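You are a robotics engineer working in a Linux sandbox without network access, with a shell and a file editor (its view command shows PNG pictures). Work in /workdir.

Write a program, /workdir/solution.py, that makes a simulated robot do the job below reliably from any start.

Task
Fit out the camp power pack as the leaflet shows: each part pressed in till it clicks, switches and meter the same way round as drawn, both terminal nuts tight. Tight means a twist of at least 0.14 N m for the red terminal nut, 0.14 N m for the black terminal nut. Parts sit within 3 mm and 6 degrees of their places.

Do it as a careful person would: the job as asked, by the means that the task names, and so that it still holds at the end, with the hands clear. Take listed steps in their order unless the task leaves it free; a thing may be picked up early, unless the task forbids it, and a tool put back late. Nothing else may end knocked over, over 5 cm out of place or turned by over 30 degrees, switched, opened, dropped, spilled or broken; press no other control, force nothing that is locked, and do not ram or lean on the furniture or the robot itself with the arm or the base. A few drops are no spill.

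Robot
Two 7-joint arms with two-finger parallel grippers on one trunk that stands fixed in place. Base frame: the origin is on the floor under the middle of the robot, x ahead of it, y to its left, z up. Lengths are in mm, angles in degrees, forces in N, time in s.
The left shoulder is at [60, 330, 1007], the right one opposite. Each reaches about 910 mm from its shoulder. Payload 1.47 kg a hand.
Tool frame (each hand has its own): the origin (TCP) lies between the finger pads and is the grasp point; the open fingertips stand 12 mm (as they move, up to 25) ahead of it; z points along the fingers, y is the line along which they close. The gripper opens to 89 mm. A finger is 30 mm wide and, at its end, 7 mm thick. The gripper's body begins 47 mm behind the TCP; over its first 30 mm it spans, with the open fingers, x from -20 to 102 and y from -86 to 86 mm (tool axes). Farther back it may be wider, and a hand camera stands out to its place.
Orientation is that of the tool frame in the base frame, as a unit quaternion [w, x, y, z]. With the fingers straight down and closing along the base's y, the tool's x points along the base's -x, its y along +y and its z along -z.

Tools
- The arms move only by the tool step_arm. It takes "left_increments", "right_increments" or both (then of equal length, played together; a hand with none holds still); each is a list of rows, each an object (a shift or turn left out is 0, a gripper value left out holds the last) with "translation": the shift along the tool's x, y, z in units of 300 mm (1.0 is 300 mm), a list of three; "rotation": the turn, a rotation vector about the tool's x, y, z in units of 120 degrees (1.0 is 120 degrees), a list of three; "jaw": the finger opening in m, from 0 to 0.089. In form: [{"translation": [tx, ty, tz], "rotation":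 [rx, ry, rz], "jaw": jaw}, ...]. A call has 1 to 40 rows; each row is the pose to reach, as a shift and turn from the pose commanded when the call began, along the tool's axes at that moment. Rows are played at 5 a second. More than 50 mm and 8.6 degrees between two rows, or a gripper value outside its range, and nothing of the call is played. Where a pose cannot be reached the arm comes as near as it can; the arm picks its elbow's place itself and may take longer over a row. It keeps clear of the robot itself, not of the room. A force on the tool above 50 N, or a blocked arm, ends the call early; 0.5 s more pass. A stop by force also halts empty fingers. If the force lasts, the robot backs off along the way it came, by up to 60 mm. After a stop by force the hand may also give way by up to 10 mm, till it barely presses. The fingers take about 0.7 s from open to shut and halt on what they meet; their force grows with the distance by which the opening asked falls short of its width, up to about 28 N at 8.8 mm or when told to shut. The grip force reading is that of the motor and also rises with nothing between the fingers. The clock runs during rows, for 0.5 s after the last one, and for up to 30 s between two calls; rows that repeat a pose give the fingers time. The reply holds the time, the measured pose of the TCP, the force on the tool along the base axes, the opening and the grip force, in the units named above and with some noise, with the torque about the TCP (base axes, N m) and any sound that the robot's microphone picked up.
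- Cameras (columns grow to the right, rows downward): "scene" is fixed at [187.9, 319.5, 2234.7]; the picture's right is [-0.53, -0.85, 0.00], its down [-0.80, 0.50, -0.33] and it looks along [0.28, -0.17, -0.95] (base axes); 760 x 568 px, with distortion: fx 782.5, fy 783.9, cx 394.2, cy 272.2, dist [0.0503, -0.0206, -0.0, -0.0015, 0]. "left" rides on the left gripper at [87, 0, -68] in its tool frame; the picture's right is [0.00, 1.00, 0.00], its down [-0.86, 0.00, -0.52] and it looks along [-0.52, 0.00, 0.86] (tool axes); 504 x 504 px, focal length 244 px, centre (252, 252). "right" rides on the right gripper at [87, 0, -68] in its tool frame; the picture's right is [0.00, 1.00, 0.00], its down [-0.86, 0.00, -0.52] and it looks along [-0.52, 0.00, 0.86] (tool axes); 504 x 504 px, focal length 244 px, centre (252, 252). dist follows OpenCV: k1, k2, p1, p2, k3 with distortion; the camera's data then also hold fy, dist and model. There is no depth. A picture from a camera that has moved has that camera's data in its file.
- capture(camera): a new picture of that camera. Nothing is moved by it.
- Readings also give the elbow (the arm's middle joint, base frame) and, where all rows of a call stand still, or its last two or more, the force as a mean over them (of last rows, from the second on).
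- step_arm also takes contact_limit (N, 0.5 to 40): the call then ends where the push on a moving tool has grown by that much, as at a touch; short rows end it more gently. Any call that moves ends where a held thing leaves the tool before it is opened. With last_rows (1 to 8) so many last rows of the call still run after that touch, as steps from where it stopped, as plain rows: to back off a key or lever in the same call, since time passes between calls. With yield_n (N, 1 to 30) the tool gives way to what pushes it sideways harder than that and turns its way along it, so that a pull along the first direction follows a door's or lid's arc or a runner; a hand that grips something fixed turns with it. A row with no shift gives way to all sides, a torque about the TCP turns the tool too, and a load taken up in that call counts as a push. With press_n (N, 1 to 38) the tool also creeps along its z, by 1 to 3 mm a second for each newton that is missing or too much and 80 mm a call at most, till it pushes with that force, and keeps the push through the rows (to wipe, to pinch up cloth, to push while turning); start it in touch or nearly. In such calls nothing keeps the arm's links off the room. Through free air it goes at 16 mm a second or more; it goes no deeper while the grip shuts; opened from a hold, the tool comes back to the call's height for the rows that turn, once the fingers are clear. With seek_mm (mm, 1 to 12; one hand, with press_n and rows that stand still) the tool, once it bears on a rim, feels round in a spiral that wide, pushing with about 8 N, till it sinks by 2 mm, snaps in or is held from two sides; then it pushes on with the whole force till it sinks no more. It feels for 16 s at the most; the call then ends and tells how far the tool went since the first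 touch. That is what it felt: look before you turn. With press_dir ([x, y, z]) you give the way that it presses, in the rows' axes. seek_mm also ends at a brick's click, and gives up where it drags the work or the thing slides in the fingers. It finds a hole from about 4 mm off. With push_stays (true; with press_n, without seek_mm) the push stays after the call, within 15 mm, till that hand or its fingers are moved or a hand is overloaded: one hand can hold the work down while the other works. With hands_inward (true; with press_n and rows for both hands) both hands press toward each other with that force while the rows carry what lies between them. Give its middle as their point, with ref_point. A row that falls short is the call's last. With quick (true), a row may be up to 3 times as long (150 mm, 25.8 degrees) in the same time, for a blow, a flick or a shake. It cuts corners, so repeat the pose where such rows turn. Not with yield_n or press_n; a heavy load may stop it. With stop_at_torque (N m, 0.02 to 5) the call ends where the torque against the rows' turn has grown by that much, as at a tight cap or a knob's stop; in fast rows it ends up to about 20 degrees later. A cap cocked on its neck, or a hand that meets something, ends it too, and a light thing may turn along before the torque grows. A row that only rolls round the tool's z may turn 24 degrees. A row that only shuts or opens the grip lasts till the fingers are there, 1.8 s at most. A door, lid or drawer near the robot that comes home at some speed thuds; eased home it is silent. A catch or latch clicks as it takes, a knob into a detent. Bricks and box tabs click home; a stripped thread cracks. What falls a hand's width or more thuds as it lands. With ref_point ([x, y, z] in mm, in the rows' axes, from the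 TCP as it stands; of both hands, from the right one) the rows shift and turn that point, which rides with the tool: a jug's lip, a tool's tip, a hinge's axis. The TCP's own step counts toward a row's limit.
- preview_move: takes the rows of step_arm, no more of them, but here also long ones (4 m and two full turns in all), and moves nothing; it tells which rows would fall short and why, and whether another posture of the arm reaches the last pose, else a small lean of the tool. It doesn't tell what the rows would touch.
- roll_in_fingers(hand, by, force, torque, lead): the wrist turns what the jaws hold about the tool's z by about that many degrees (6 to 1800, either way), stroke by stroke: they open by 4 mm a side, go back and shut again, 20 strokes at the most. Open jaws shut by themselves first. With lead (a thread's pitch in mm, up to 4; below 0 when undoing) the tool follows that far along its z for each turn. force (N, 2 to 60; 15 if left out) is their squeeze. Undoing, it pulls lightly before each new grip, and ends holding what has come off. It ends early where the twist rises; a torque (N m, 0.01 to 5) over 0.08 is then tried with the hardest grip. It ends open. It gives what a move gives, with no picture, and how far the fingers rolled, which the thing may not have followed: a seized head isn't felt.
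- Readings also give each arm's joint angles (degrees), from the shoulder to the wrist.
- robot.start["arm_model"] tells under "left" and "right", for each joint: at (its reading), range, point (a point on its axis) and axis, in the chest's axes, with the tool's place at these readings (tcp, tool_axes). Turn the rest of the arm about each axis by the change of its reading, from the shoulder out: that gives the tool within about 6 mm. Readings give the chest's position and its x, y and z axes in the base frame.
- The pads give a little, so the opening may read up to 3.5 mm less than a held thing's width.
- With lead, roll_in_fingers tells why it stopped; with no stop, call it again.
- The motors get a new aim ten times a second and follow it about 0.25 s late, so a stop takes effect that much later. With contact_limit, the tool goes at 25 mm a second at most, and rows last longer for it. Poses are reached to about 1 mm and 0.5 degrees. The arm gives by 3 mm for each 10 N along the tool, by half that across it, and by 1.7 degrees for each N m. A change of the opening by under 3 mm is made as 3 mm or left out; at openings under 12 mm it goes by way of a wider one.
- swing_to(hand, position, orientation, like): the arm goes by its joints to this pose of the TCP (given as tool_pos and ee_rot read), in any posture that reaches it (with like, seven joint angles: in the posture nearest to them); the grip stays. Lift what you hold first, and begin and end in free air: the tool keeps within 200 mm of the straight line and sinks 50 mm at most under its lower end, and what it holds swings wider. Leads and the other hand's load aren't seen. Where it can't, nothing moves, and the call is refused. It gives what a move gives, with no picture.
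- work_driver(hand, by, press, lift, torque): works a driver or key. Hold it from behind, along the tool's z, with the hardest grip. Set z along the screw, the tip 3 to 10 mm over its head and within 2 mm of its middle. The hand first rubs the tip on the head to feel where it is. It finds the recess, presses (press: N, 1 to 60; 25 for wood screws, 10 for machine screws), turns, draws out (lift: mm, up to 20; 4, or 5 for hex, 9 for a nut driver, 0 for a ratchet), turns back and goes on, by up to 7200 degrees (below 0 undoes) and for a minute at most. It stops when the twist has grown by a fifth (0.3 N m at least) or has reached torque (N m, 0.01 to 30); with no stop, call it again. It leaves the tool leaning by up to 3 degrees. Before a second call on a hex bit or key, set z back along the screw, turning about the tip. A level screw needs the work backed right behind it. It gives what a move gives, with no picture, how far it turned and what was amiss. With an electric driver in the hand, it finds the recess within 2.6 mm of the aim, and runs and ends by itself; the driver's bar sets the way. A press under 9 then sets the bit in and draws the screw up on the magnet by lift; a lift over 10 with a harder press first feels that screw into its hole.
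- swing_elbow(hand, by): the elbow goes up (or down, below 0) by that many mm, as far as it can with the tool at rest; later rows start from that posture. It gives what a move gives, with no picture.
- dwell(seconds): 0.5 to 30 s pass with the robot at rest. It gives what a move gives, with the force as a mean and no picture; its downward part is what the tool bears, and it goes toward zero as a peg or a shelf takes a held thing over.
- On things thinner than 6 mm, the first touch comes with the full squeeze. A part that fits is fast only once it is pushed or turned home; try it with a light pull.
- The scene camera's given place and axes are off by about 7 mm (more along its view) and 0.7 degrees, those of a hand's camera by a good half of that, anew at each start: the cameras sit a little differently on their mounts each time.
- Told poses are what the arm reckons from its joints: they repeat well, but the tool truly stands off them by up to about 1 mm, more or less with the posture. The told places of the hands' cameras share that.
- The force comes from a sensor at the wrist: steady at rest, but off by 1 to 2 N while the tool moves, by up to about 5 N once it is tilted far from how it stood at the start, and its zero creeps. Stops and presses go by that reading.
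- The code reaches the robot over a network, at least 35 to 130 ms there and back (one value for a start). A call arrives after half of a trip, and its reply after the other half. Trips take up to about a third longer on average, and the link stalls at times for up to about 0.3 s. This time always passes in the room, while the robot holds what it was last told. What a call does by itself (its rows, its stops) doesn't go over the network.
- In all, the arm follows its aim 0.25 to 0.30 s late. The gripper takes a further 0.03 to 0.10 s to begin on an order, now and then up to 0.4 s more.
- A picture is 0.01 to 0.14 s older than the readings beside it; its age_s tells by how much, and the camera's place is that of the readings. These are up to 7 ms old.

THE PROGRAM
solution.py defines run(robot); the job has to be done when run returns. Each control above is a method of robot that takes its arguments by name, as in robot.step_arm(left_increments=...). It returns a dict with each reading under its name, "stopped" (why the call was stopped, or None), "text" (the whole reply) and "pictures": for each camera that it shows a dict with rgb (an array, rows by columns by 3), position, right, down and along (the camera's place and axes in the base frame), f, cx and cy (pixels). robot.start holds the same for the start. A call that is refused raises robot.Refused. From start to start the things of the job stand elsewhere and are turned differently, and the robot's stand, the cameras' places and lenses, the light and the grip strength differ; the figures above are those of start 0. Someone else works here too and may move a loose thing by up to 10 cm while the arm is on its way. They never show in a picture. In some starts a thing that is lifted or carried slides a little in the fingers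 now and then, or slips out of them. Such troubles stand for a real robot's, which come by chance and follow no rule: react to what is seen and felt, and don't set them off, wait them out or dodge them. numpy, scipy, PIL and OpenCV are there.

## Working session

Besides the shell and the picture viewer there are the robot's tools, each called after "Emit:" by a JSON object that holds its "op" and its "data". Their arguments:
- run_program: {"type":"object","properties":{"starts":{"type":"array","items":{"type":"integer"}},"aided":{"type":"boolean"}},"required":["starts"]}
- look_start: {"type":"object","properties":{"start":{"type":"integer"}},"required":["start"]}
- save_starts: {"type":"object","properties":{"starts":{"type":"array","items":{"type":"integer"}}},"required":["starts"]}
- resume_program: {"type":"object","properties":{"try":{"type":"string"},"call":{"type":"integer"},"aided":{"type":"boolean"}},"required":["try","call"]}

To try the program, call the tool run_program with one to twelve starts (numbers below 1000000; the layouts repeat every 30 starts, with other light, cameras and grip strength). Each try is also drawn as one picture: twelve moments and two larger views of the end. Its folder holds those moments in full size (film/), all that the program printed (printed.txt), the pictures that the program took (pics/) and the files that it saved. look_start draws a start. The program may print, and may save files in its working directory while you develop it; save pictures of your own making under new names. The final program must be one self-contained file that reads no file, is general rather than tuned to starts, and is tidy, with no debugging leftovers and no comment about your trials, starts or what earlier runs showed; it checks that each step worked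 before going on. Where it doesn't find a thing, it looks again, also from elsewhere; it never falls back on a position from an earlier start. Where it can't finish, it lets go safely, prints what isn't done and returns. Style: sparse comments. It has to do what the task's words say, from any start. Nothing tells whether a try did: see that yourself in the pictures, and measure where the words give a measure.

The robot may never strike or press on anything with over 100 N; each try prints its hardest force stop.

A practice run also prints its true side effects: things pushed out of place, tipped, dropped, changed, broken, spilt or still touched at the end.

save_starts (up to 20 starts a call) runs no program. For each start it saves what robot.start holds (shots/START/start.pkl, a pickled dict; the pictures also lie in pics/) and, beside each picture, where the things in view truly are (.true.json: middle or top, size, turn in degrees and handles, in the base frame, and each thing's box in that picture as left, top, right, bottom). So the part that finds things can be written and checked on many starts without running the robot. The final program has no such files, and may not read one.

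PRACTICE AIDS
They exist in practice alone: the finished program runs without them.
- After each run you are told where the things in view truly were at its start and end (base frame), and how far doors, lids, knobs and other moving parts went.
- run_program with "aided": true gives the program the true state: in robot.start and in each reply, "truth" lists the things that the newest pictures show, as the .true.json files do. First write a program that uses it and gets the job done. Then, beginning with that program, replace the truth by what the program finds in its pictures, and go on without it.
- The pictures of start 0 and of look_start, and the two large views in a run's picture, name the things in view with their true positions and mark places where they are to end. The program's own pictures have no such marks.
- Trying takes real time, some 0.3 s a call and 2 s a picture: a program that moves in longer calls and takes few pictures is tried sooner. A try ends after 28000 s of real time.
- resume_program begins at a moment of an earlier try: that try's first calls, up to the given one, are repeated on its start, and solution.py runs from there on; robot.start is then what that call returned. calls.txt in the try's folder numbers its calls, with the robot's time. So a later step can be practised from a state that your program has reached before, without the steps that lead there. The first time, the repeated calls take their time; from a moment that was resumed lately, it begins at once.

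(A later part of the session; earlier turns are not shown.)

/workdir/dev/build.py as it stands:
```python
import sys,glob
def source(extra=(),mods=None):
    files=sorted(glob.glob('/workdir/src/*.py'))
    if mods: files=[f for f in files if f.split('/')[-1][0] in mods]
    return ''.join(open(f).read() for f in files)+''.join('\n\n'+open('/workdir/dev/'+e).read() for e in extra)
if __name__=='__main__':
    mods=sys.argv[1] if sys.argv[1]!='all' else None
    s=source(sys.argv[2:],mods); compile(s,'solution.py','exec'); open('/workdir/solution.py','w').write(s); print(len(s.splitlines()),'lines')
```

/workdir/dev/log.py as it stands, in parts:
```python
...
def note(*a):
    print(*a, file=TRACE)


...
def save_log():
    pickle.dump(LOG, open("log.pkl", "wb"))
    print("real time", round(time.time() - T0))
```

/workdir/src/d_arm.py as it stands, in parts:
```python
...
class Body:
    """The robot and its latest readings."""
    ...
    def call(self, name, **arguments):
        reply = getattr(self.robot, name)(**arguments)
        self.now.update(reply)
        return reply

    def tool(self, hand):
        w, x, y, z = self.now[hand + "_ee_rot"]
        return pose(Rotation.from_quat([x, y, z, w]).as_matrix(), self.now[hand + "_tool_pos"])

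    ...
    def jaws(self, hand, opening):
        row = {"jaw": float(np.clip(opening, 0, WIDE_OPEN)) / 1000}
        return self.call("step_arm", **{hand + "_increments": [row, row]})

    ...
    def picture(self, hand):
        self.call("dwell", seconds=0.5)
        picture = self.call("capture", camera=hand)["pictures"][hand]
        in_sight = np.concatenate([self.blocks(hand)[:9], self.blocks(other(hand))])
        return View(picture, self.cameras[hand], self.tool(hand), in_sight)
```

View /tmp/a.png

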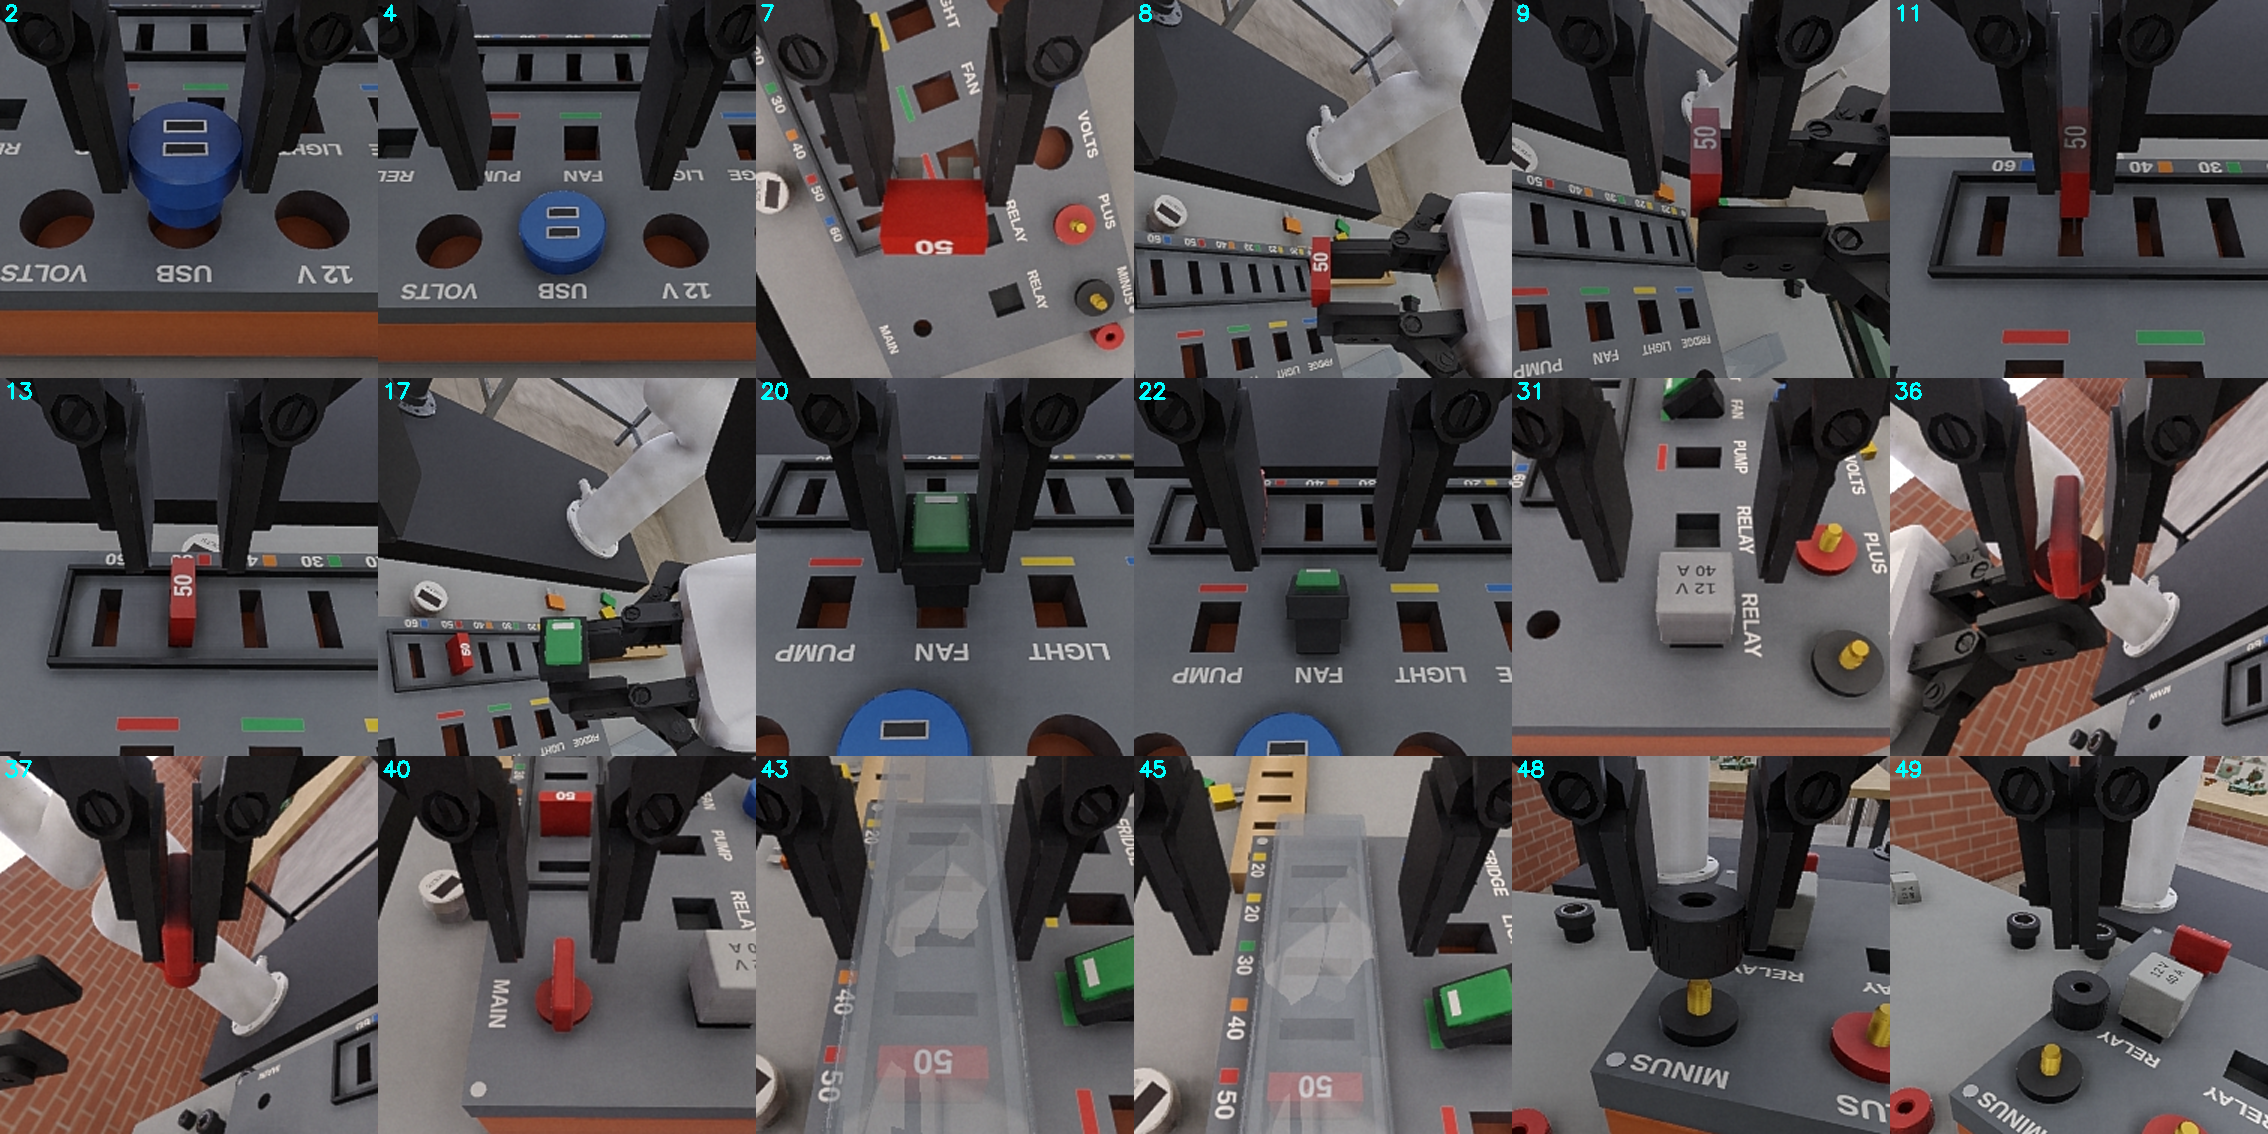

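```bash
cd /workdir; cat > dev/x_e1.py <<'E'
def raw(m, hand, d, n=1, hold=0, **kw):
    t = m.tool(hand)[:3, :3].T @ np.array(d, float) / 300
    rows = [dict(translation=(t * k / n).tolist()) for k in range(1, n + 1)]
    p = m.tool(hand)[:3, 3]
    r = m.call("step_arm", **{hand + "_increments": rows + rows[-1:] * hold}, **kw)
    note("      asked", d, "got", m.tool(hand)[:3, 3] - p, "torque", m.now[hand + "_wrist_torque"])
    return r


def run(robot):
    note(list(robot.start))
    m = Body(robot)
    h = "right"
    try:
        raw(m, h, (0, 0, 8))
        raw(m, h, (0, 0, 0), hold=8)
        for d in [(.3, 0, 0)] * 4 + [(-.3, 0, 0)] * 5 + [(0, .3, 0)] * 3 + [(0, -.3, 0)] * 4 + [(0, 0, -2)] * 4:
            raw(m, h, d)
        raw(m, h, (0, 0, -20), n=8, contact_limit=4)
        r = m.call("step_arm", right_increments=[{}] * 5, press_n=30, seek_mm=3)
        note(r["text"])
        m.picture(h)
        m.jaws(h, 20)
        raw(m, h, (0, 0, 40))
        m.picture(h)
    finally:
        save_log()
E
python dev/build.py abcd log.py x_e1.py
```

```text
725 lines
```

Emit:
{"op": "resume_program", "data": {"try": "runs/009_start1", "call": 66}}

```text
start 1: the program ran to its end; ended at 118 s after 30 calls; force stops 1, the hardest at 50 N; side effects: none; picture: runs/010_start1/film.png
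truly, at the start (base frame, mm): yellow blade fuse middle [552.0, 67.0, 744.0], turned 102.0 degrees; yellow blade fuse middle [250.0, 288.0, 744.0], turned 18.0 degrees; green blade fuse middle [212.0, 303.0, 744.0], turned 151.0 degrees; orange blade fuse middle [224.0, 174.0, 744.0], turned 174.0 degrees; red blade fuse middle [391.0, 191.0, 744.0], turned -102.0 degrees; blue blade fuse middle [599.0, 209.0, 744.0], turned 25.0 degrees; blue switch module middle [595.0, 132.0, 751.0], turned 161.0 degrees; yellow switch module middle [278.0, 487.0, 751.0], turned 122.0 degrees; green switch module middle [366.0, 443.0, 751.0], turned -17.0 degrees; red switch module middle [573.0, 352.0, 751.0], turned 146.0 degrees; lighter outlet middle [283.0, -355.0, 754.0], turned 106.0 degrees; lighter outlet middle [243.0, -285.0, 754.0], turned -127.0 degrees; usb outlet middle [582.0, -478.0, 754.0], turned 68.0 degrees; volt meter middle [250.0, -26.0, 754.0], turned -122.0 degrees; grey relay middle [401.0, -317.0, 754.0], turned -4.0 degrees; grey relay middle [299.0, -527.0, 754.0], turned -116.0 degrees
truly, at the end (base frame, mm): yellow blade fuse middle [552.0, 67.0, 744.0], turned 102.0 degrees; yellow blade fuse middle [250.0, 288.0, 744.0], turned 18.0 degrees; green blade fuse middle [212.0, 303.0, 744.0], turned 151.0 degrees; orange blade fuse middle [224.0, 174.0, 744.0], turned 174.0 degrees; red blade fuse middle [343.0, -44.0, 828.0], turned 90.0 degrees; blue blade fuse middle [599.0, 209.0, 744.0], turned 25.0 degrees; blue switch module middle [595.0, 132.0, 751.0], turned 161.0 degrees; yellow switch module middle [278.0, 487.0, 751.0], turned 122.0 degrees; green switch module middle [366.0, 443.0, 751.0], turned -17.0 degrees; red switch module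 middle [573.0, 352.0, 751.0], turned 146.0 degrees; lighter outlet middle [243.0, -285.0, 754.0], turned -127.0 degrees; usb outlet middle [473.0, -20.0, 824.0], turned 91.0 degrees; volt meter middle [250.0, -26.0, 754.0], turned -122.0 degrees; red isolator plug middle [511.0, -554.0, 751.0], turned 60.0 degrees; clear fuse cover middle [466.0, 235.0, 752.0], turned -84.0 degrees; camp power pack middle [405.0, -50.0, 791.0], turned -90.0 degrees
real time 148
```

```bash
cd /workdir; d=$(ls runs | tail -1); echo $d; cut -c1-400 runs/$d/trace.txt | grep -v "^   [0-9]* \[.*\]  r  p=.*\] *$"
```

```text
010_start1
['stopped', 'text', 'time_s', 'left_tool_pos', 'left_ee_rot', 'left_ft_force', 'left_wrist_torque', 'left_opening', 'left_gripper_force', 'left_joint angles', 'left_elbow', 'right_tool_pos', 'right_ee_rot', 'right_ft_force', 'right_wrist_torque', 'right_opening', 'right_gripper_force', 'right_joint angles', 'right_elbow', "right joints allow a turn about the tool's z of", 'chest position', 'chest 
      asked (0, 0, 8) got [-0.1 -0.3  8.2] torque [0.0, 0.0, 0.0]
      asked (0, 0, 0) got [ 0.   0.  -0.2] torque [0.0, 0.0, -0.01]
      asked (0.3, 0, 0) got [0. 0. 0.] torque [-0.01, 0.01, 0.0]
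      asked (0.3, 0, 0) got [0. 0. 0.] torque [-0.01, 0.01, 0.0]
      asked (0.3, 0, 0) got [ 0.8  0.1 -0.1] torque [-0.01, -0.01, 0.0]
      asked (0.3, 0, 0) got [-0.1  0.   0.1] torque [-0.03, -0.01, 0.0]
      asked (-0.3, 0, 0) got [0. 0. 0.] torque [-0.03, 0.0, 0.0]
      asked (-0.3, 0, 0) got [0. 0. 0.] torque [-0.01, 0.0, 0.01]
      asked (-0.3, 0, 0) got [-0.9  0.1  0.1] torque [-0.01, 0.04, 0.01]
      asked (-0.3, 0, 0) got [ 0.1 -0.1 -0.1] torque [-0.01, 0.01, 0.0]
      asked (-0.3, 0, 0) got [0. 0. 0.] torque [-0.03, 0.0, 0.0]
      asked (0, 0.3, 0) got [0. 0. 0.] torque [-0.01, 0.01, 0.0]
      asked (0, 0.3, 0) got [-0.1  0.9 -0.1] torque [0.0, 0.02, 0.0]
      asked (0, 0.3, 0) got [ 0.1 -0.1  0. ] torque [-0.02, 0.0, 0.0]
      asked (0, -0.3, 0) got [0. 0. 0.] torque [0.0, 0.02, 0.0]
      asked (0, -0.3, 0) got [0. 0. 0.] torque [0.0, -0.01, 0.0]
      asked (0, -0.3, 0) got [ 0.  -0.8  0. ] torque [-0.01, 0.01, 0.0]
      asked (0, -0.3, 0) got [0.  0.1 0. ] torque [-0.02, 0.0, 0.0]
      asked (0, 0, -2) got [ 0.1 -0.1 -2.2] torque [-0.01, 0.0, 0.0]
      asked (0, 0, -2) got [-0.2  0.1 -1. ] torque [-0.01, -0.01, 0.0]
      asked (0, 0, -2) got [-0.1 -0.1 -2.4] torque [0.01, 0.0, 0.0]
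      asked (0, 0, -2) got [ 0.  -0.1 -2. ] torque [0.0, 0.01, 0.01]
   23 [105|129]  r {'contact_limit': 4} p=[343.6, -43.1, 868.1] f=[-0.4, -0.7, 1.6] o=9.1/28.1 q=[42, -4, 3, 140, 1, 44, 44] TOUCH 
      asked (0, 0, -20) got [-0.3 -0.7 -9.5] torque [-0.04, 0.01, 0.0]
   24 [113|141]  r {'press_n': 30, 'seek_mm': 3} p=[343.5, -43.7, 860.9] f=[0.0, 0.1, 0.0] o=9.1/27.4 q=[42, -4, 4, 140, 1, 43, 45] stopped in row 5 (right hand): it sank and bears again, or is held from two sides; the commanded pose is now the measured one the right tool went since the first touch: [-0.2, -0.9, -7.0]
time_s: 112.7
left_tool_pos: [249.9, 610.3, 1060.1]
left_ee_rot: [-0.001, 0.883, 0.469, -0.001]
left_ft_force: [-0.1, -0.1, 0.1]
left_mean force: [0.04, -0.26, 0.22]
left_wrist_torque: [0.02, -0.02, 0.01]
left_opening: 44.8
left_gripper_force: 0.0
left_joint angles: [-55.5, -27.4, -0.2, 127.6, -0.3, 79.8, 0.3]
left_elbow: [10.0, 256.9, 1291.3]
right_tool_pos: [343.5, -43.7, 860.9]
right_ee_rot: [-0.003, 1.0, 0.002, 0.001]
right_ft_force: [0.0, 0.1, 0.0]
right_mean force: [-1.31, -3.06, 10.81]
right_wrist_torque: [0.04, -0.06, -0.01]
right_opening: 9.1
right_gripper_force: 27.4
right_joint angles: [41.5, -3.6, 3.7, 140.2, 0.6, 43.1, 44.6]
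right_elbow: [83.0, -305.1, 1302.9]
right joints allow a turn about the tool's z of: [130.0, -220.0]
the right tool went since the first touch: [-0.2, -0.9, -7.0]
chest position: [-0.1, 0.0, 1007.0]
chest axes: [[1.0, 0.0, -0.0001], [0.0, 1.0, -0.0001], [0.0001, 0.0001, 1.0]]
stops so far: 1, the hardest at 50 N
stopped in row 5 (right hand): it sank and bears again, or is held from two sides; the commanded pose is now the measured one
   26 picture #0 right
      asked (0, 0, 40) got [-0.2  0.5 39.2] torque [-0.01, 0.01, 0.0]
   30 picture #1 right
```

```bash
cd /workdir && ls -la . src dev runs && wc -l src/*.py dev/*.py
```

```text
.:
total 68
drwxr-xr-x  8 agent agent  4096 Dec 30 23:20 .
drwxr-xr-x 22 root  root   4096 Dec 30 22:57 ..
drwxr-xr-x  2 agent agent  4096 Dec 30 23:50 dev
drwxr-xr-x  2 agent agent  4096 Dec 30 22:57 pics
drwxr-xr-x 18 agent agent  4096 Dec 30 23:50 runs
drwxr-xr-x 32 agent agent  4096 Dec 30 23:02 shots
-rw-r--r--  1 agent agent 32850 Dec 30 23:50 solution.py
drwxr-xr-x  2 agent agent  4096 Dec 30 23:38 src
drwxr-xr-x  3 agent agent  4096 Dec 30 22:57 start0

dev:
total 136
drwxr-xr-x 2 agent agent 4096 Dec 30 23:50 .
drwxr-xr-x 8 agent agent 4096 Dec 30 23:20 ..
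-rw-r--r-- 1 agent agent  500 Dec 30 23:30 build.py
-rw-r--r-- 1 agent agent 1337 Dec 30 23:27 cal2.pkl
-rw-r--r-- 1 agent agent 5054 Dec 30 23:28 dims.py
-rw-r--r-- 1 agent agent 2411 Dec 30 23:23 dims2.py
-rw-r--r-- 1 agent agent 1048 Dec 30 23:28 dims3.py
-rw-r--r-- 1 agent agent 1096 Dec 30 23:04 ex1.py
-rw-r--r-- 1 agent agent 1750 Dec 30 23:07 ex2.py
-rw-r--r-- 1 agent agent 1829 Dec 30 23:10 ex3.py
-rw-r--r-- 1 agent agent  817 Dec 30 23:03 geo.py
-rw-r--r-- 1 agent agent 4934 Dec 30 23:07 lib0.py
-rw-r--r-- 1 agent agent 1973 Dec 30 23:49 log.py
-rw-r--r-- 1 agent agent 1082 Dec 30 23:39 off.py
-rw-r--r-- 1 agent agent  469 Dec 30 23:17 ortho.py
-rw-r--r-- 1 agent agent 4060 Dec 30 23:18 packmeas.py
-rw-r--r-- 1 agent agent 4162 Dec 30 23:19 packmeas2.py
-rw-r--r-- 1 agent agent 4982 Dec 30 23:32 packs.pkl
-rw-r--r-- 1 agent agent  553 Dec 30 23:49 pics.py
-rw-r--r-- 1 agent agent  439 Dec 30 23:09 sheet.py
-rw-r--r-- 1 agent agent 1237 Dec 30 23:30 t_arm.py
-rw-r--r-- 1 agent agent  603 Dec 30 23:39 t_cal.py
-rw-r--r-- 1 agent agent  691 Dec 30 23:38 t_grasp.py
-rw-r--r-- 1 agent agent  653 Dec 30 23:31 t_pack.py
-rwxr-xr-x 1 agent agent  386 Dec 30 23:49 tr.sh
-rw-r--r-- 1 agent agent  979 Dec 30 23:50 x_e1.py
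-rw-r--r-- 1 agent agent 8411 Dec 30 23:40 x_phys.py
-rw-r--r-- 1 agent agent 1339 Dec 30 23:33 x_survey.py

runs:
total 72
drwxr-xr-x 18 agent agent 4096 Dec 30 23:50 .
drwxr-xr-x  8 agent agent 4096 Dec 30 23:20 ..
drwxr-xr-x  3 agent agent 4096 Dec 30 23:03 003_start2
drwxr-xr-x  4 agent agent 4096 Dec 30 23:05 004_start0
drwxr-xr-x  4 agent agent 4096 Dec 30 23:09 005_start1
drwxr-xr-x  4 agent agent 4096 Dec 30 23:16 006_start1
drwxr-xr-x  4 agent agent 4096 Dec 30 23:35 007_start0
drwxr-xr-x  4 agent agent 4096 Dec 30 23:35 007_start1
drwxr-xr-x  4 agent agent 4096 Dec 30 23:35 007_start13
drwxr-xr-x  4 agent agent 4096 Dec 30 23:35 007_start2
drwxr-xr-x  4 agent agent 4096 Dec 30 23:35 007_start21
drwxr-xr-x  4 agent agent 4096 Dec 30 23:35 007_start4
drwxr-xr-x  4 agent agent 4096 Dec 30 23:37 008_start0
drwxr-xr-x  4 agent agent 4096 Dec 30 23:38 008_start1
drwxr-xr-x  4 agent agent 4096 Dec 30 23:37 008_start13
drwxr-xr-x  4 agent agent 4096 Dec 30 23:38 008_start21
drwxr-xr-x  4 agent agent 4096 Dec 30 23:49 009_start1
drwxr-xr-x  4 agent agent 4096 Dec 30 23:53 010_start1

src:
total 68
drwxr-xr-x 2 agent agent 4096 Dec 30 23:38 .
drwxr-xr-x 8 agent agent 4096 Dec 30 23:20 ..
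-rw-r--r-- 1 agent agent 8509 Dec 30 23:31 a_geom.py
-rw-r--r-- 1 agent agent 5327 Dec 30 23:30 b_models.py
-rw-r--r-- 1 agent agent 8439 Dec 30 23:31 c_view.py
-rw-r--r-- 1 agent agent 7619 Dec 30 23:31 d_arm.py
-rw-r--r-- 1 agent agent 3168 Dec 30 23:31 e_find.py
-rw-r--r-- 1 agent agent 3397 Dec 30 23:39 f_grasp.py
-rw-r--r-- 1 agent agent 1506 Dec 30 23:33 g_world.py
-rw-r--r-- 1 agent agent 5935 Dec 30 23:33 h_move.py
  222 src/a_geom.py
   96 src/b_models.py
  181 src/c_view.py
  154 src/d_arm.py
   57 src/e_find.py
   72 src/f_grasp.py
   43 src/g_world.py
  123 src/h_move.py
    8 dev/build.py
   55 dev/dims.py
   29 dev/dims2.py
   21 dev/dims3.py
   25 dev/ex1.py
   30 dev/ex2.py
   28 dev/ex3.py
   17 dev/geo.py
   90 dev/lib0.py
   41 dev/log.py
   20 dev/off.py
    8 dev/ortho.py
   72 dev/packmeas.py
   72 dev/packmeas2.py
   11 dev/pics.py
    7 dev/sheet.py
   19 dev/t_arm.py
   10 dev/t_cal.py
   10 dev/t_grasp.py
   13 dev/t_pack.py
   27 dev/x_e1.py
  179 dev/x_phys.py
   28 dev/x_survey.py
 1768 total
```

```bash
cd /workdir && cat src/a_geom.py src/b_models.py
```

```text
"""Fits out the camp power pack: nuts, outlets, meter, switches, relays, fuses, cover, key."""
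import itertools

import cv2
import numpy as np
from scipy import ndimage
from scipy.spatial import ConvexHull
from scipy.spatial.transform import Rotation

HANDS = ("left", "right")
EX, EY, EZ = np.eye(3)


# ---------------------------------------------------------------- geometry

def unit(v):
    v = np.asarray(v, float)
    return v / (np.linalg.norm(v, axis=-1, keepdims=True) + 1e-12)


def rotvec(w):
    return cv2.Rodrigues(np.asarray(w, float))[0]


def rot(axis, degrees):
    return rotvec(unit(axis) * np.radians(degrees))


def turn_of(R):
    """Rotation vector of R in degrees."""
    return Rotation.from_matrix(R).as_rotvec(degrees=True)


def angle(a, b):
    return float(np.degrees(np.arccos(np.clip(unit(a) @ unit(b), -1, 1))))


def heading(v):
    return float(np.degrees(np.arctan2(v[1], v[0])))


def wrap(a):
    return (a + 180.0) % 360.0 - 180.0


def pose(R=None, p=(0, 0, 0)):
    T = np.eye(4)
    if R is not None:
        T[:3, :3] = R
    T[:3, 3] = p
    return T


def shift(x=0.0, y=0.0, z=0.0):
    return pose(None, (x, y, z))


def inv(T):
    return pose(T[:3, :3].T, -T[:3, :3].T @ T[:3, 3])


def apply(T, P):
    return np.asarray(P, float) @ T[:3, :3].T + T[:3, 3]


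def gap(A, B):
    """Distance and angle between two poses."""
    cos = (np.trace(A[:3, :3].T @ B[:3, :3]) - 1) / 2
    return float(np.linalg.norm(A[:3, 3] - B[:3, 3])), float(np.degrees(np.arccos(np.clip(cos, -1, 1))))


def blend(A, B, t):
    w = turn_of(A[:3, :3].T @ B[:3, :3])
    return pose(A[:3, :3] @ rotvec(np.radians(w) * t), A[:3, 3] + (B[:3, 3] - A[:3, 3]) * t)


def tool_axes(side, tilt=0.0):
    """Fingers down, the camera toward the heading `side`; a positive tilt raises the camera."""
    return rot(EZ, side) @ np.diag([1.0, -1.0, -1.0]) @ rot(EY, tilt)


def corners(lo, hi):
    return np.array(list(itertools.product(*zip(lo, hi))), float)


# A block is a 5 x 3 array: three axes, the centre and the half sizes.

def block(lo, hi, grow=0.0):
    lo, hi = np.asarray(lo, float), np.asarray(hi, float)
    return np.vstack([np.eye(3), (lo + hi) / 2, np.abs(hi - lo) / 2 + grow])


def moved(blocks, T):
    """Blocks (K, 5, 3) at one pose or at each of N poses."""
    T = np.asarray(T)[..., None, :, :]
    out = blocks @ np.swapaxes(T[..., :3, :3], -1, -2)
    out[..., 3, :] += T[..., :3, 3]
    out[..., 4, :] = blocks[..., 4, :]
    return out


def block_corners(blocks):
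    signs = corners(-np.ones(3), np.ones(3))
    return blocks[..., None, 3, :] + (signs * blocks[..., None, 4, :]) @ blocks[..., :3, :]


def clearance(groups, obstacles, far=60.0):
    """Lower bound of the distance from each group of blocks (N, K, 5, 3) to the obstacles."""
    out = np.full(len(groups), far)
    radius = np.linalg.norm(groups[:, :, 4], axis=-1)
    local = np.einsum("mij,nkmj->nkmi", obstacles[:, :3], groups[:, :, None, 3] - obstacles[:, 3])
    outside = np.linalg.norm(np.maximum(np.abs(local) - obstacles[:, 4], 0), axis=-1)
    n, k, m = np.nonzero(outside - radius[..., None] < far)
    a, b = groups[n, k], obstacles[m]
    R = a[:, :3] @ b[:, :3].transpose(0, 2, 1)
    size, ha, hb = np.abs(R), a[:, 4, :, None], b[:, None, 4]
    t = a[:, :3] @ (b[:, 3] - a[:, 3])[..., None]
    by_a = np.abs(t) - ha - (size * hb).sum(2, keepdims=True)
    by_b = np.abs((t * R).sum(1, keepdims=True)) - hb - (size * ha).sum(1, keepdims=True)
    i, j = [1, 2, 0], [2, 0, 1]
    by_edges = (np.abs(t[:, j] * R[:, i] - t[:, i] * R[:, j]) - ha[:, i] * size[:, j] - ha[:, j] * size[:, i]
                - hb[..., i] * size[..., j] - hb[..., j] * size[..., i])
    by_edges = np.where(size < 0.999, by_edges / np.sqrt(np.maximum(1 - R ** 2, 1e-6)), -np.inf)
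    np.minimum.at(out, n, np.maximum(np.maximum(by_a.max((1, 2)), by_b.max((1, 2))), by_edges.max((1, 2))))
    return out


# ---------------------------------------------------------------- shapes

class Solid:
    """A convex solid lofted through rings of points; a single ring is a flat mark."""

    def __init__(self, rings, colour, smooth=False):
        rings = np.asarray(rings, float)
        self.colour, self.flat, self.round = colour, len(rings) == 1, smooth
        if self.flat:
            rings = np.array([rings[0], rings[0] + 0.04 * EZ])
        self.points = rings.reshape(-1, 3)
        count, n = rings.shape[:2]
        after = np.roll(rings, -1, 1)
        sides = unit(np.cross(after[:-1] - rings[:-1], rings[1:] - rings[:-1]))
        normals = np.vstack([sides.reshape(-1, 3), -EZ, EZ])
        anchors = np.vstack([rings[:-1].reshape(-1, 3), rings[0, 0], rings[-1, 0]])
        self.planes = np.c_[normals, (normals * anchors).sum(1)]
        bands = np.concatenate([np.tile(-EZ, (1, n, 1)), sides, np.tile(EZ, (1, n, 1))])
        edges = []
        for k in range(1 if self.flat else 0, count):
            outer = np.tile(-EZ, (n, 1)) if self.flat else bands[k]
            sharp = np.full(n, float(k in (0, count - 1) or not smooth))
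            edges.append(np.c_[rings[k], after[k], outer, bands[k + 1], sharp])
        for k in range(0 if self.flat else count - 1):
            sharp = np.full(n, float(not smooth))
            edges.append(np.c_[rings[k], rings[k + 1], sides[k], np.roll(sides[k], 1, 0), sharp])
        self.edges = np.vstack(edges)
        self.lo, self.hi = self.points.min(0), self.points.max(0)

    def tint(self, paint):
        return paint if self.colour == "paint" else self.colour

    def entry(self, origin, directions):
        """Ray parameter at which each ray enters the solid, infinite where it misses."""
        out = np.full(len(directions), np.inf)
        to = (self.lo + self.hi) / 2 - origin
        near = to @ to - (unit(directions) @ to) ** 2 <= np.sum((self.hi - self.lo) ** 2) / 4
        if near.any():
            slope = directions[near] @ self.planes[:, :3].T
            slope[np.abs(slope) < 1e-9] = 1e-9
            t = (self.planes[:, 3] - self.planes[:, :3] @ origin) / slope
            first = np.where(slope < 0, t, -np.inf).max(1)
            last = np.where(slope > 0, t, np.inf).min(1)
            out[near] = np.where((first < last) & (first > 0), first, np.inf)
        return out


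def levels(z, chamfer):
    if np.isscalar(z):
        return [(z, 0.0)]
    low, high = chamfer
    steps = [(z[0], low), (z[0] + low, 0.0), (z[1] - high, 0.0), (z[1], high)]
    return steps[0 if low else 1:4 if high else 3]


def box(sx, sy, z, colour, at=(0, 0), chamfer=(0, 0)):
    signs = np.array([(1, 1), (-1, 1), (-1, -1), (1, -1)])
    return Solid([np.c_[signs * (sx / 2 - c, sy / 2 - c) + at, np.full(4, h)]
                  for h, c in levels(z, chamfer)], colour)


def disc(d, z, colour, at=(0, 0), chamfer=(0, 0), n=32):
    a = np.arange(n) * 2 * np.pi / n
    ring = np.c_[np.cos(a), np.sin(a)] * (1 + np.pi ** 2 / (3 * n * n))
    return Solid([np.c_[ring * (d / 2 - c) + at, np.full(n, h)] for h, c in levels(z, chamfer)],
                 colour, smooth=True)


class Shape:
    """Solids with sample points along their edges."""

    def __init__(self, solids, spacing=1.6):
        self.solids = solids
        self.points = np.vstack([s.points for s in solids])
        self.lo, self.hi = self.points.min(0), self.points.max(0)
        self.middle = (self.lo + self.hi) / 2
        self.blocks = np.array([block(s.lo, s.hi) for s in solids if not s.flat])
        self.edges = np.vstack([s.edges for s in solids])
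        owner = np.concatenate([np.full(len(s.edges), i) for i, s in enumerate(solids)])
        a, b = self.edges[:, 0:3], self.edges[:, 3:6]
        length = np.linalg.norm(b - a, axis=1)
        counts = np.where(length < 2.0, length > 1.9, np.maximum(1, length // spacing)).astype(int)
        counts[(length < 2.0) & (np.abs(b - a)[:, 2] < 1e-6) & (np.arange(len(a)) % 2 == 0)] = 1
        self.edge = np.repeat(np.arange(len(a)), counts)
        t = np.concatenate([(np.arange(c) + 1) / (c + 1) for c in counts])
        self.sample = a[self.edge] + (b - a)[self.edge] * t[:, None]
        self.tangent = unit(b - a)[self.edge]
        self.faces = self.edges[self.edge, 6:12].reshape(-1, 2, 3)
        self.sharp = self.edges[self.edge, 12] > 0
        self.owner = owner[self.edge]

    def cast(self, origin, directions):
        t = np.array([s.entry(origin, directions) for s in self.solids])
        first = t.min(0)
        return first, np.where(np.isfinite(first), t.argmin(0), -1)


# ---------------------------------------------------------------- the kit

TABLE, PACK_HEIGHT = 740.0, 85.0

# Colours as multiples of the table's; "paint" stands for the colour of the single part.
COLOURS = {name: np.array(rgb) for name, rgb in dict(
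    table=(1, 1, 1), face=(0.85, 0.85, 0.9), black=(0.33, 0.33, 0.35), white=(1.4, 1.4, 1.4),
    grey=(1.1, 1.1, 1.1), red=(1.25, 0.42, 0.38), green=(0.38, 0.87, 0.47), blue=(0.52, 0.73, 1.1),
    yellow=(1.4, 1.25, 0.4), orange=(1.4, 0.85, 0.4), wood=(1.15, 0.97, 0.7), hole=(0.42, 0.28, 0.24),
    brass=(1.3, 1.1, 0.35), clear=(0.95, 1.0, 1.05), case=(0.8, 0.38, 0.22), paper=(1.3, 1.28, 1.28)).items()}


class Kind:
    """A kind of thing, its z axis as when fitted.

    `downs`: rough directions that may point down at rest. `turns`: how many ways round look
    alike (0: any). `foot` and `head`: the solid to grip at either end, and the height that
    the pads must stay under or over. `sink`: depth of its lower end under the pack's face.
    """

    def __init__(self, name, solids, downs, turns, foot=None, head=None, sink=0.0):
        self.name, self.shape, self.turns = name, Shape(solids), turns
        self.foot, self.head, self.sink = foot, head, sink
        facets = ConvexHull(self.shape.points).equations
        self.rests = []
        for down in downs:
            facet = facets[np.argmax(facets[:, :3] @ unit(down))]
            R = Rotation.align_vectors([-EZ], [facet[:3]])[0].as_matrix()
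            middle = R @ self.shape.middle
            self.rests.append(pose(R, (-middle[0], -middle[1], -facet[3])))


def outlet(name, turns, marks):
    solids = [disc(28, (0, 17), "paint", chamfer=(1.2, 0)), disc(36, (17, 29), "paint", chamfer=(0, 1))]
    return Kind(name, solids + marks, [-EZ, (1, 0, -0.25), EZ], turns, (0, 15.0), (1, 19.0), 17.0)


NUT = Kind("nut", [disc(28, (0, 18), "paint"), disc(10.5, 18, "hole")],
           [-EZ, EX], 0, (0, 7.0), (0, 10.5), -5.0)
LIGHTER = outlet("lighter outlet", 0, [disc(23.2, 29, "white"), disc(20.7, 29.05, "black")])
USB = outlet("USB outlet", 2, [box(11.6, 4, 29, "black", (0, y)) for y in (-5, 5)])
METER = outlet("volt meter", 1, [box(24, 11, 29, "black", (0, 4.8))])
SWITCH = Kind("switch", [box(18, 26, (0, 17), "black", chamfer=(1.2, 0)), box(24, 32, (17, 26), "black"),
                         box(17, 24, (26, 29.5), "paint"), box(10, 3.5, 29.5, "white", (0, 7.5))],
              [(1, 0, -0.19), (-1, 0, -0.19), -EZ, (0, 1, -0.19), (0, -1, -0.19), EZ],
              1, (0, 15.0), (1, 18.7), 17.0)
RELAY = Kind("relay", [box(22, 22, (0, 12), "black", chamfer=(1.2, 0)), box(28, 28, (12, 37), "paint")],
             [EX, -EZ, EZ], 4, (1, 22.0), (1, 26.0), 12.0)
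FUSE = Kind("fuse", [box(9, 29, (12, 34), "paint", chamfer=(1.3, 0))]
            + [box(0.9, 8, (0, 12), "white", (0, y)) for y in (-8, 8)],
            [EX, EY, EZ], 2, (0, 21.5), (0, 25.0), 22.0)
COVER = Kind("cover", [box(190, 42, (0, 20), "paint")], [-EZ], 2, (0, 6.0), (0, 10.0))
KEY = Kind("key", [disc(14, (0, 17), "paint", chamfer=(1.2, 0)), disc(24, (17, 21), "paint"),
                   box(33.5, 7.6, (21, 41), "paint", chamfer=(0.8, 0.8))],
           [(0, 1, 0.4), EX, EZ, -EZ], 2, (0, 15.0), (2, 25.0), 17.0)
RACK = Kind("rack", [box(240, 56, (0, 22), "paint")]
            + [box(11, 31, 22, "hole", (x, 0)) for x in range(-100, 101, 40)], [-EZ], 2)
BLOCK = Kind("block", [box(50, 50, (0, 24), "paint"), disc(16, 24, "hole")], [-EZ], 4)

# The leaflet's steps in order: kind, colour, and place on the pack's face.
STEPS = ([(NUT, "red", 75, 68), (NUT, "black", 135, 68), (LIGHTER, "black", -130, 68),
          (LIGHTER, "black", -80, 68), (USB, "blue", -30, 68), (METER, "white", 20, 68)]
         + [(SWITCH, c, -130 + 45 * k, 6) for k, c in enumerate(("blue", "yellow", "green", "red"))]
         + [(RELAY, "grey", 60, 6), (RELAY, "grey", 115, 6)]
         + [(FUSE, c, -130 + 31 * k, -62)
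            for k, c in enumerate(("yellow", "yellow", "green", "orange", "red", "blue"))]
         + [(COVER, "clear", -52.5, -62), (KEY, "red", 115, -62)])


def pack_shape():
    """The empty pack; its origin is the middle of its face, x runs along the rows."""
    solids = [box(320, 200, (-PACK_HEIGHT, 0), "face")]
    solids += [disc(6, 0, "white", (x, y)) for x in (-154.4, 154.4) for y in (-94.2, 94.2)]
    solids += [box(195, 3, (0, 5), "black", (-52.5, -62 + y)) for y in (-23.6, 23.6)]
    solids += [box(3, 44.2, (0, 5), "black", (-52.5 + x, -62)) for x in (-96, 96)]
    for kind, colour, x, y in STEPS:
        if kind is NUT:
            solids += [disc(28, (0, 5), colour, (x, y)), disc(8, (5, 17), "brass", (x, y), (0, 1))]
        elif kind is SWITCH:
            solids += [box(18.7, 26.7, 0, "hole", (x, y)), box(22, 5, 0, colour, (x, y - 21))]
        elif kind is RELAY:
            solids += [box(22.7, 22.7, 0, "black", (x, y))]
        elif kind is FUSE:
            solids += [box(9.65, 29.6, 0, "hole", (x, y)), box(6, 7, 0, colour, (x - 11, y - 32.7))]
        elif kind is not COVER:
            solids += [disc(14.7 if kind is KEY else 28.7, 0, "hole", (x, y))]
    return Shape(solids, 2.5)


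PACK = pack_shape()

# The leaflet on its stand; the origin is the middle of its lower edge.
LEAFLET = Shape([box(420, 297, (-3, 0), "paper", (0, 148.5))], 6.0)
LEAFLET_SLOPE = 52.0
```

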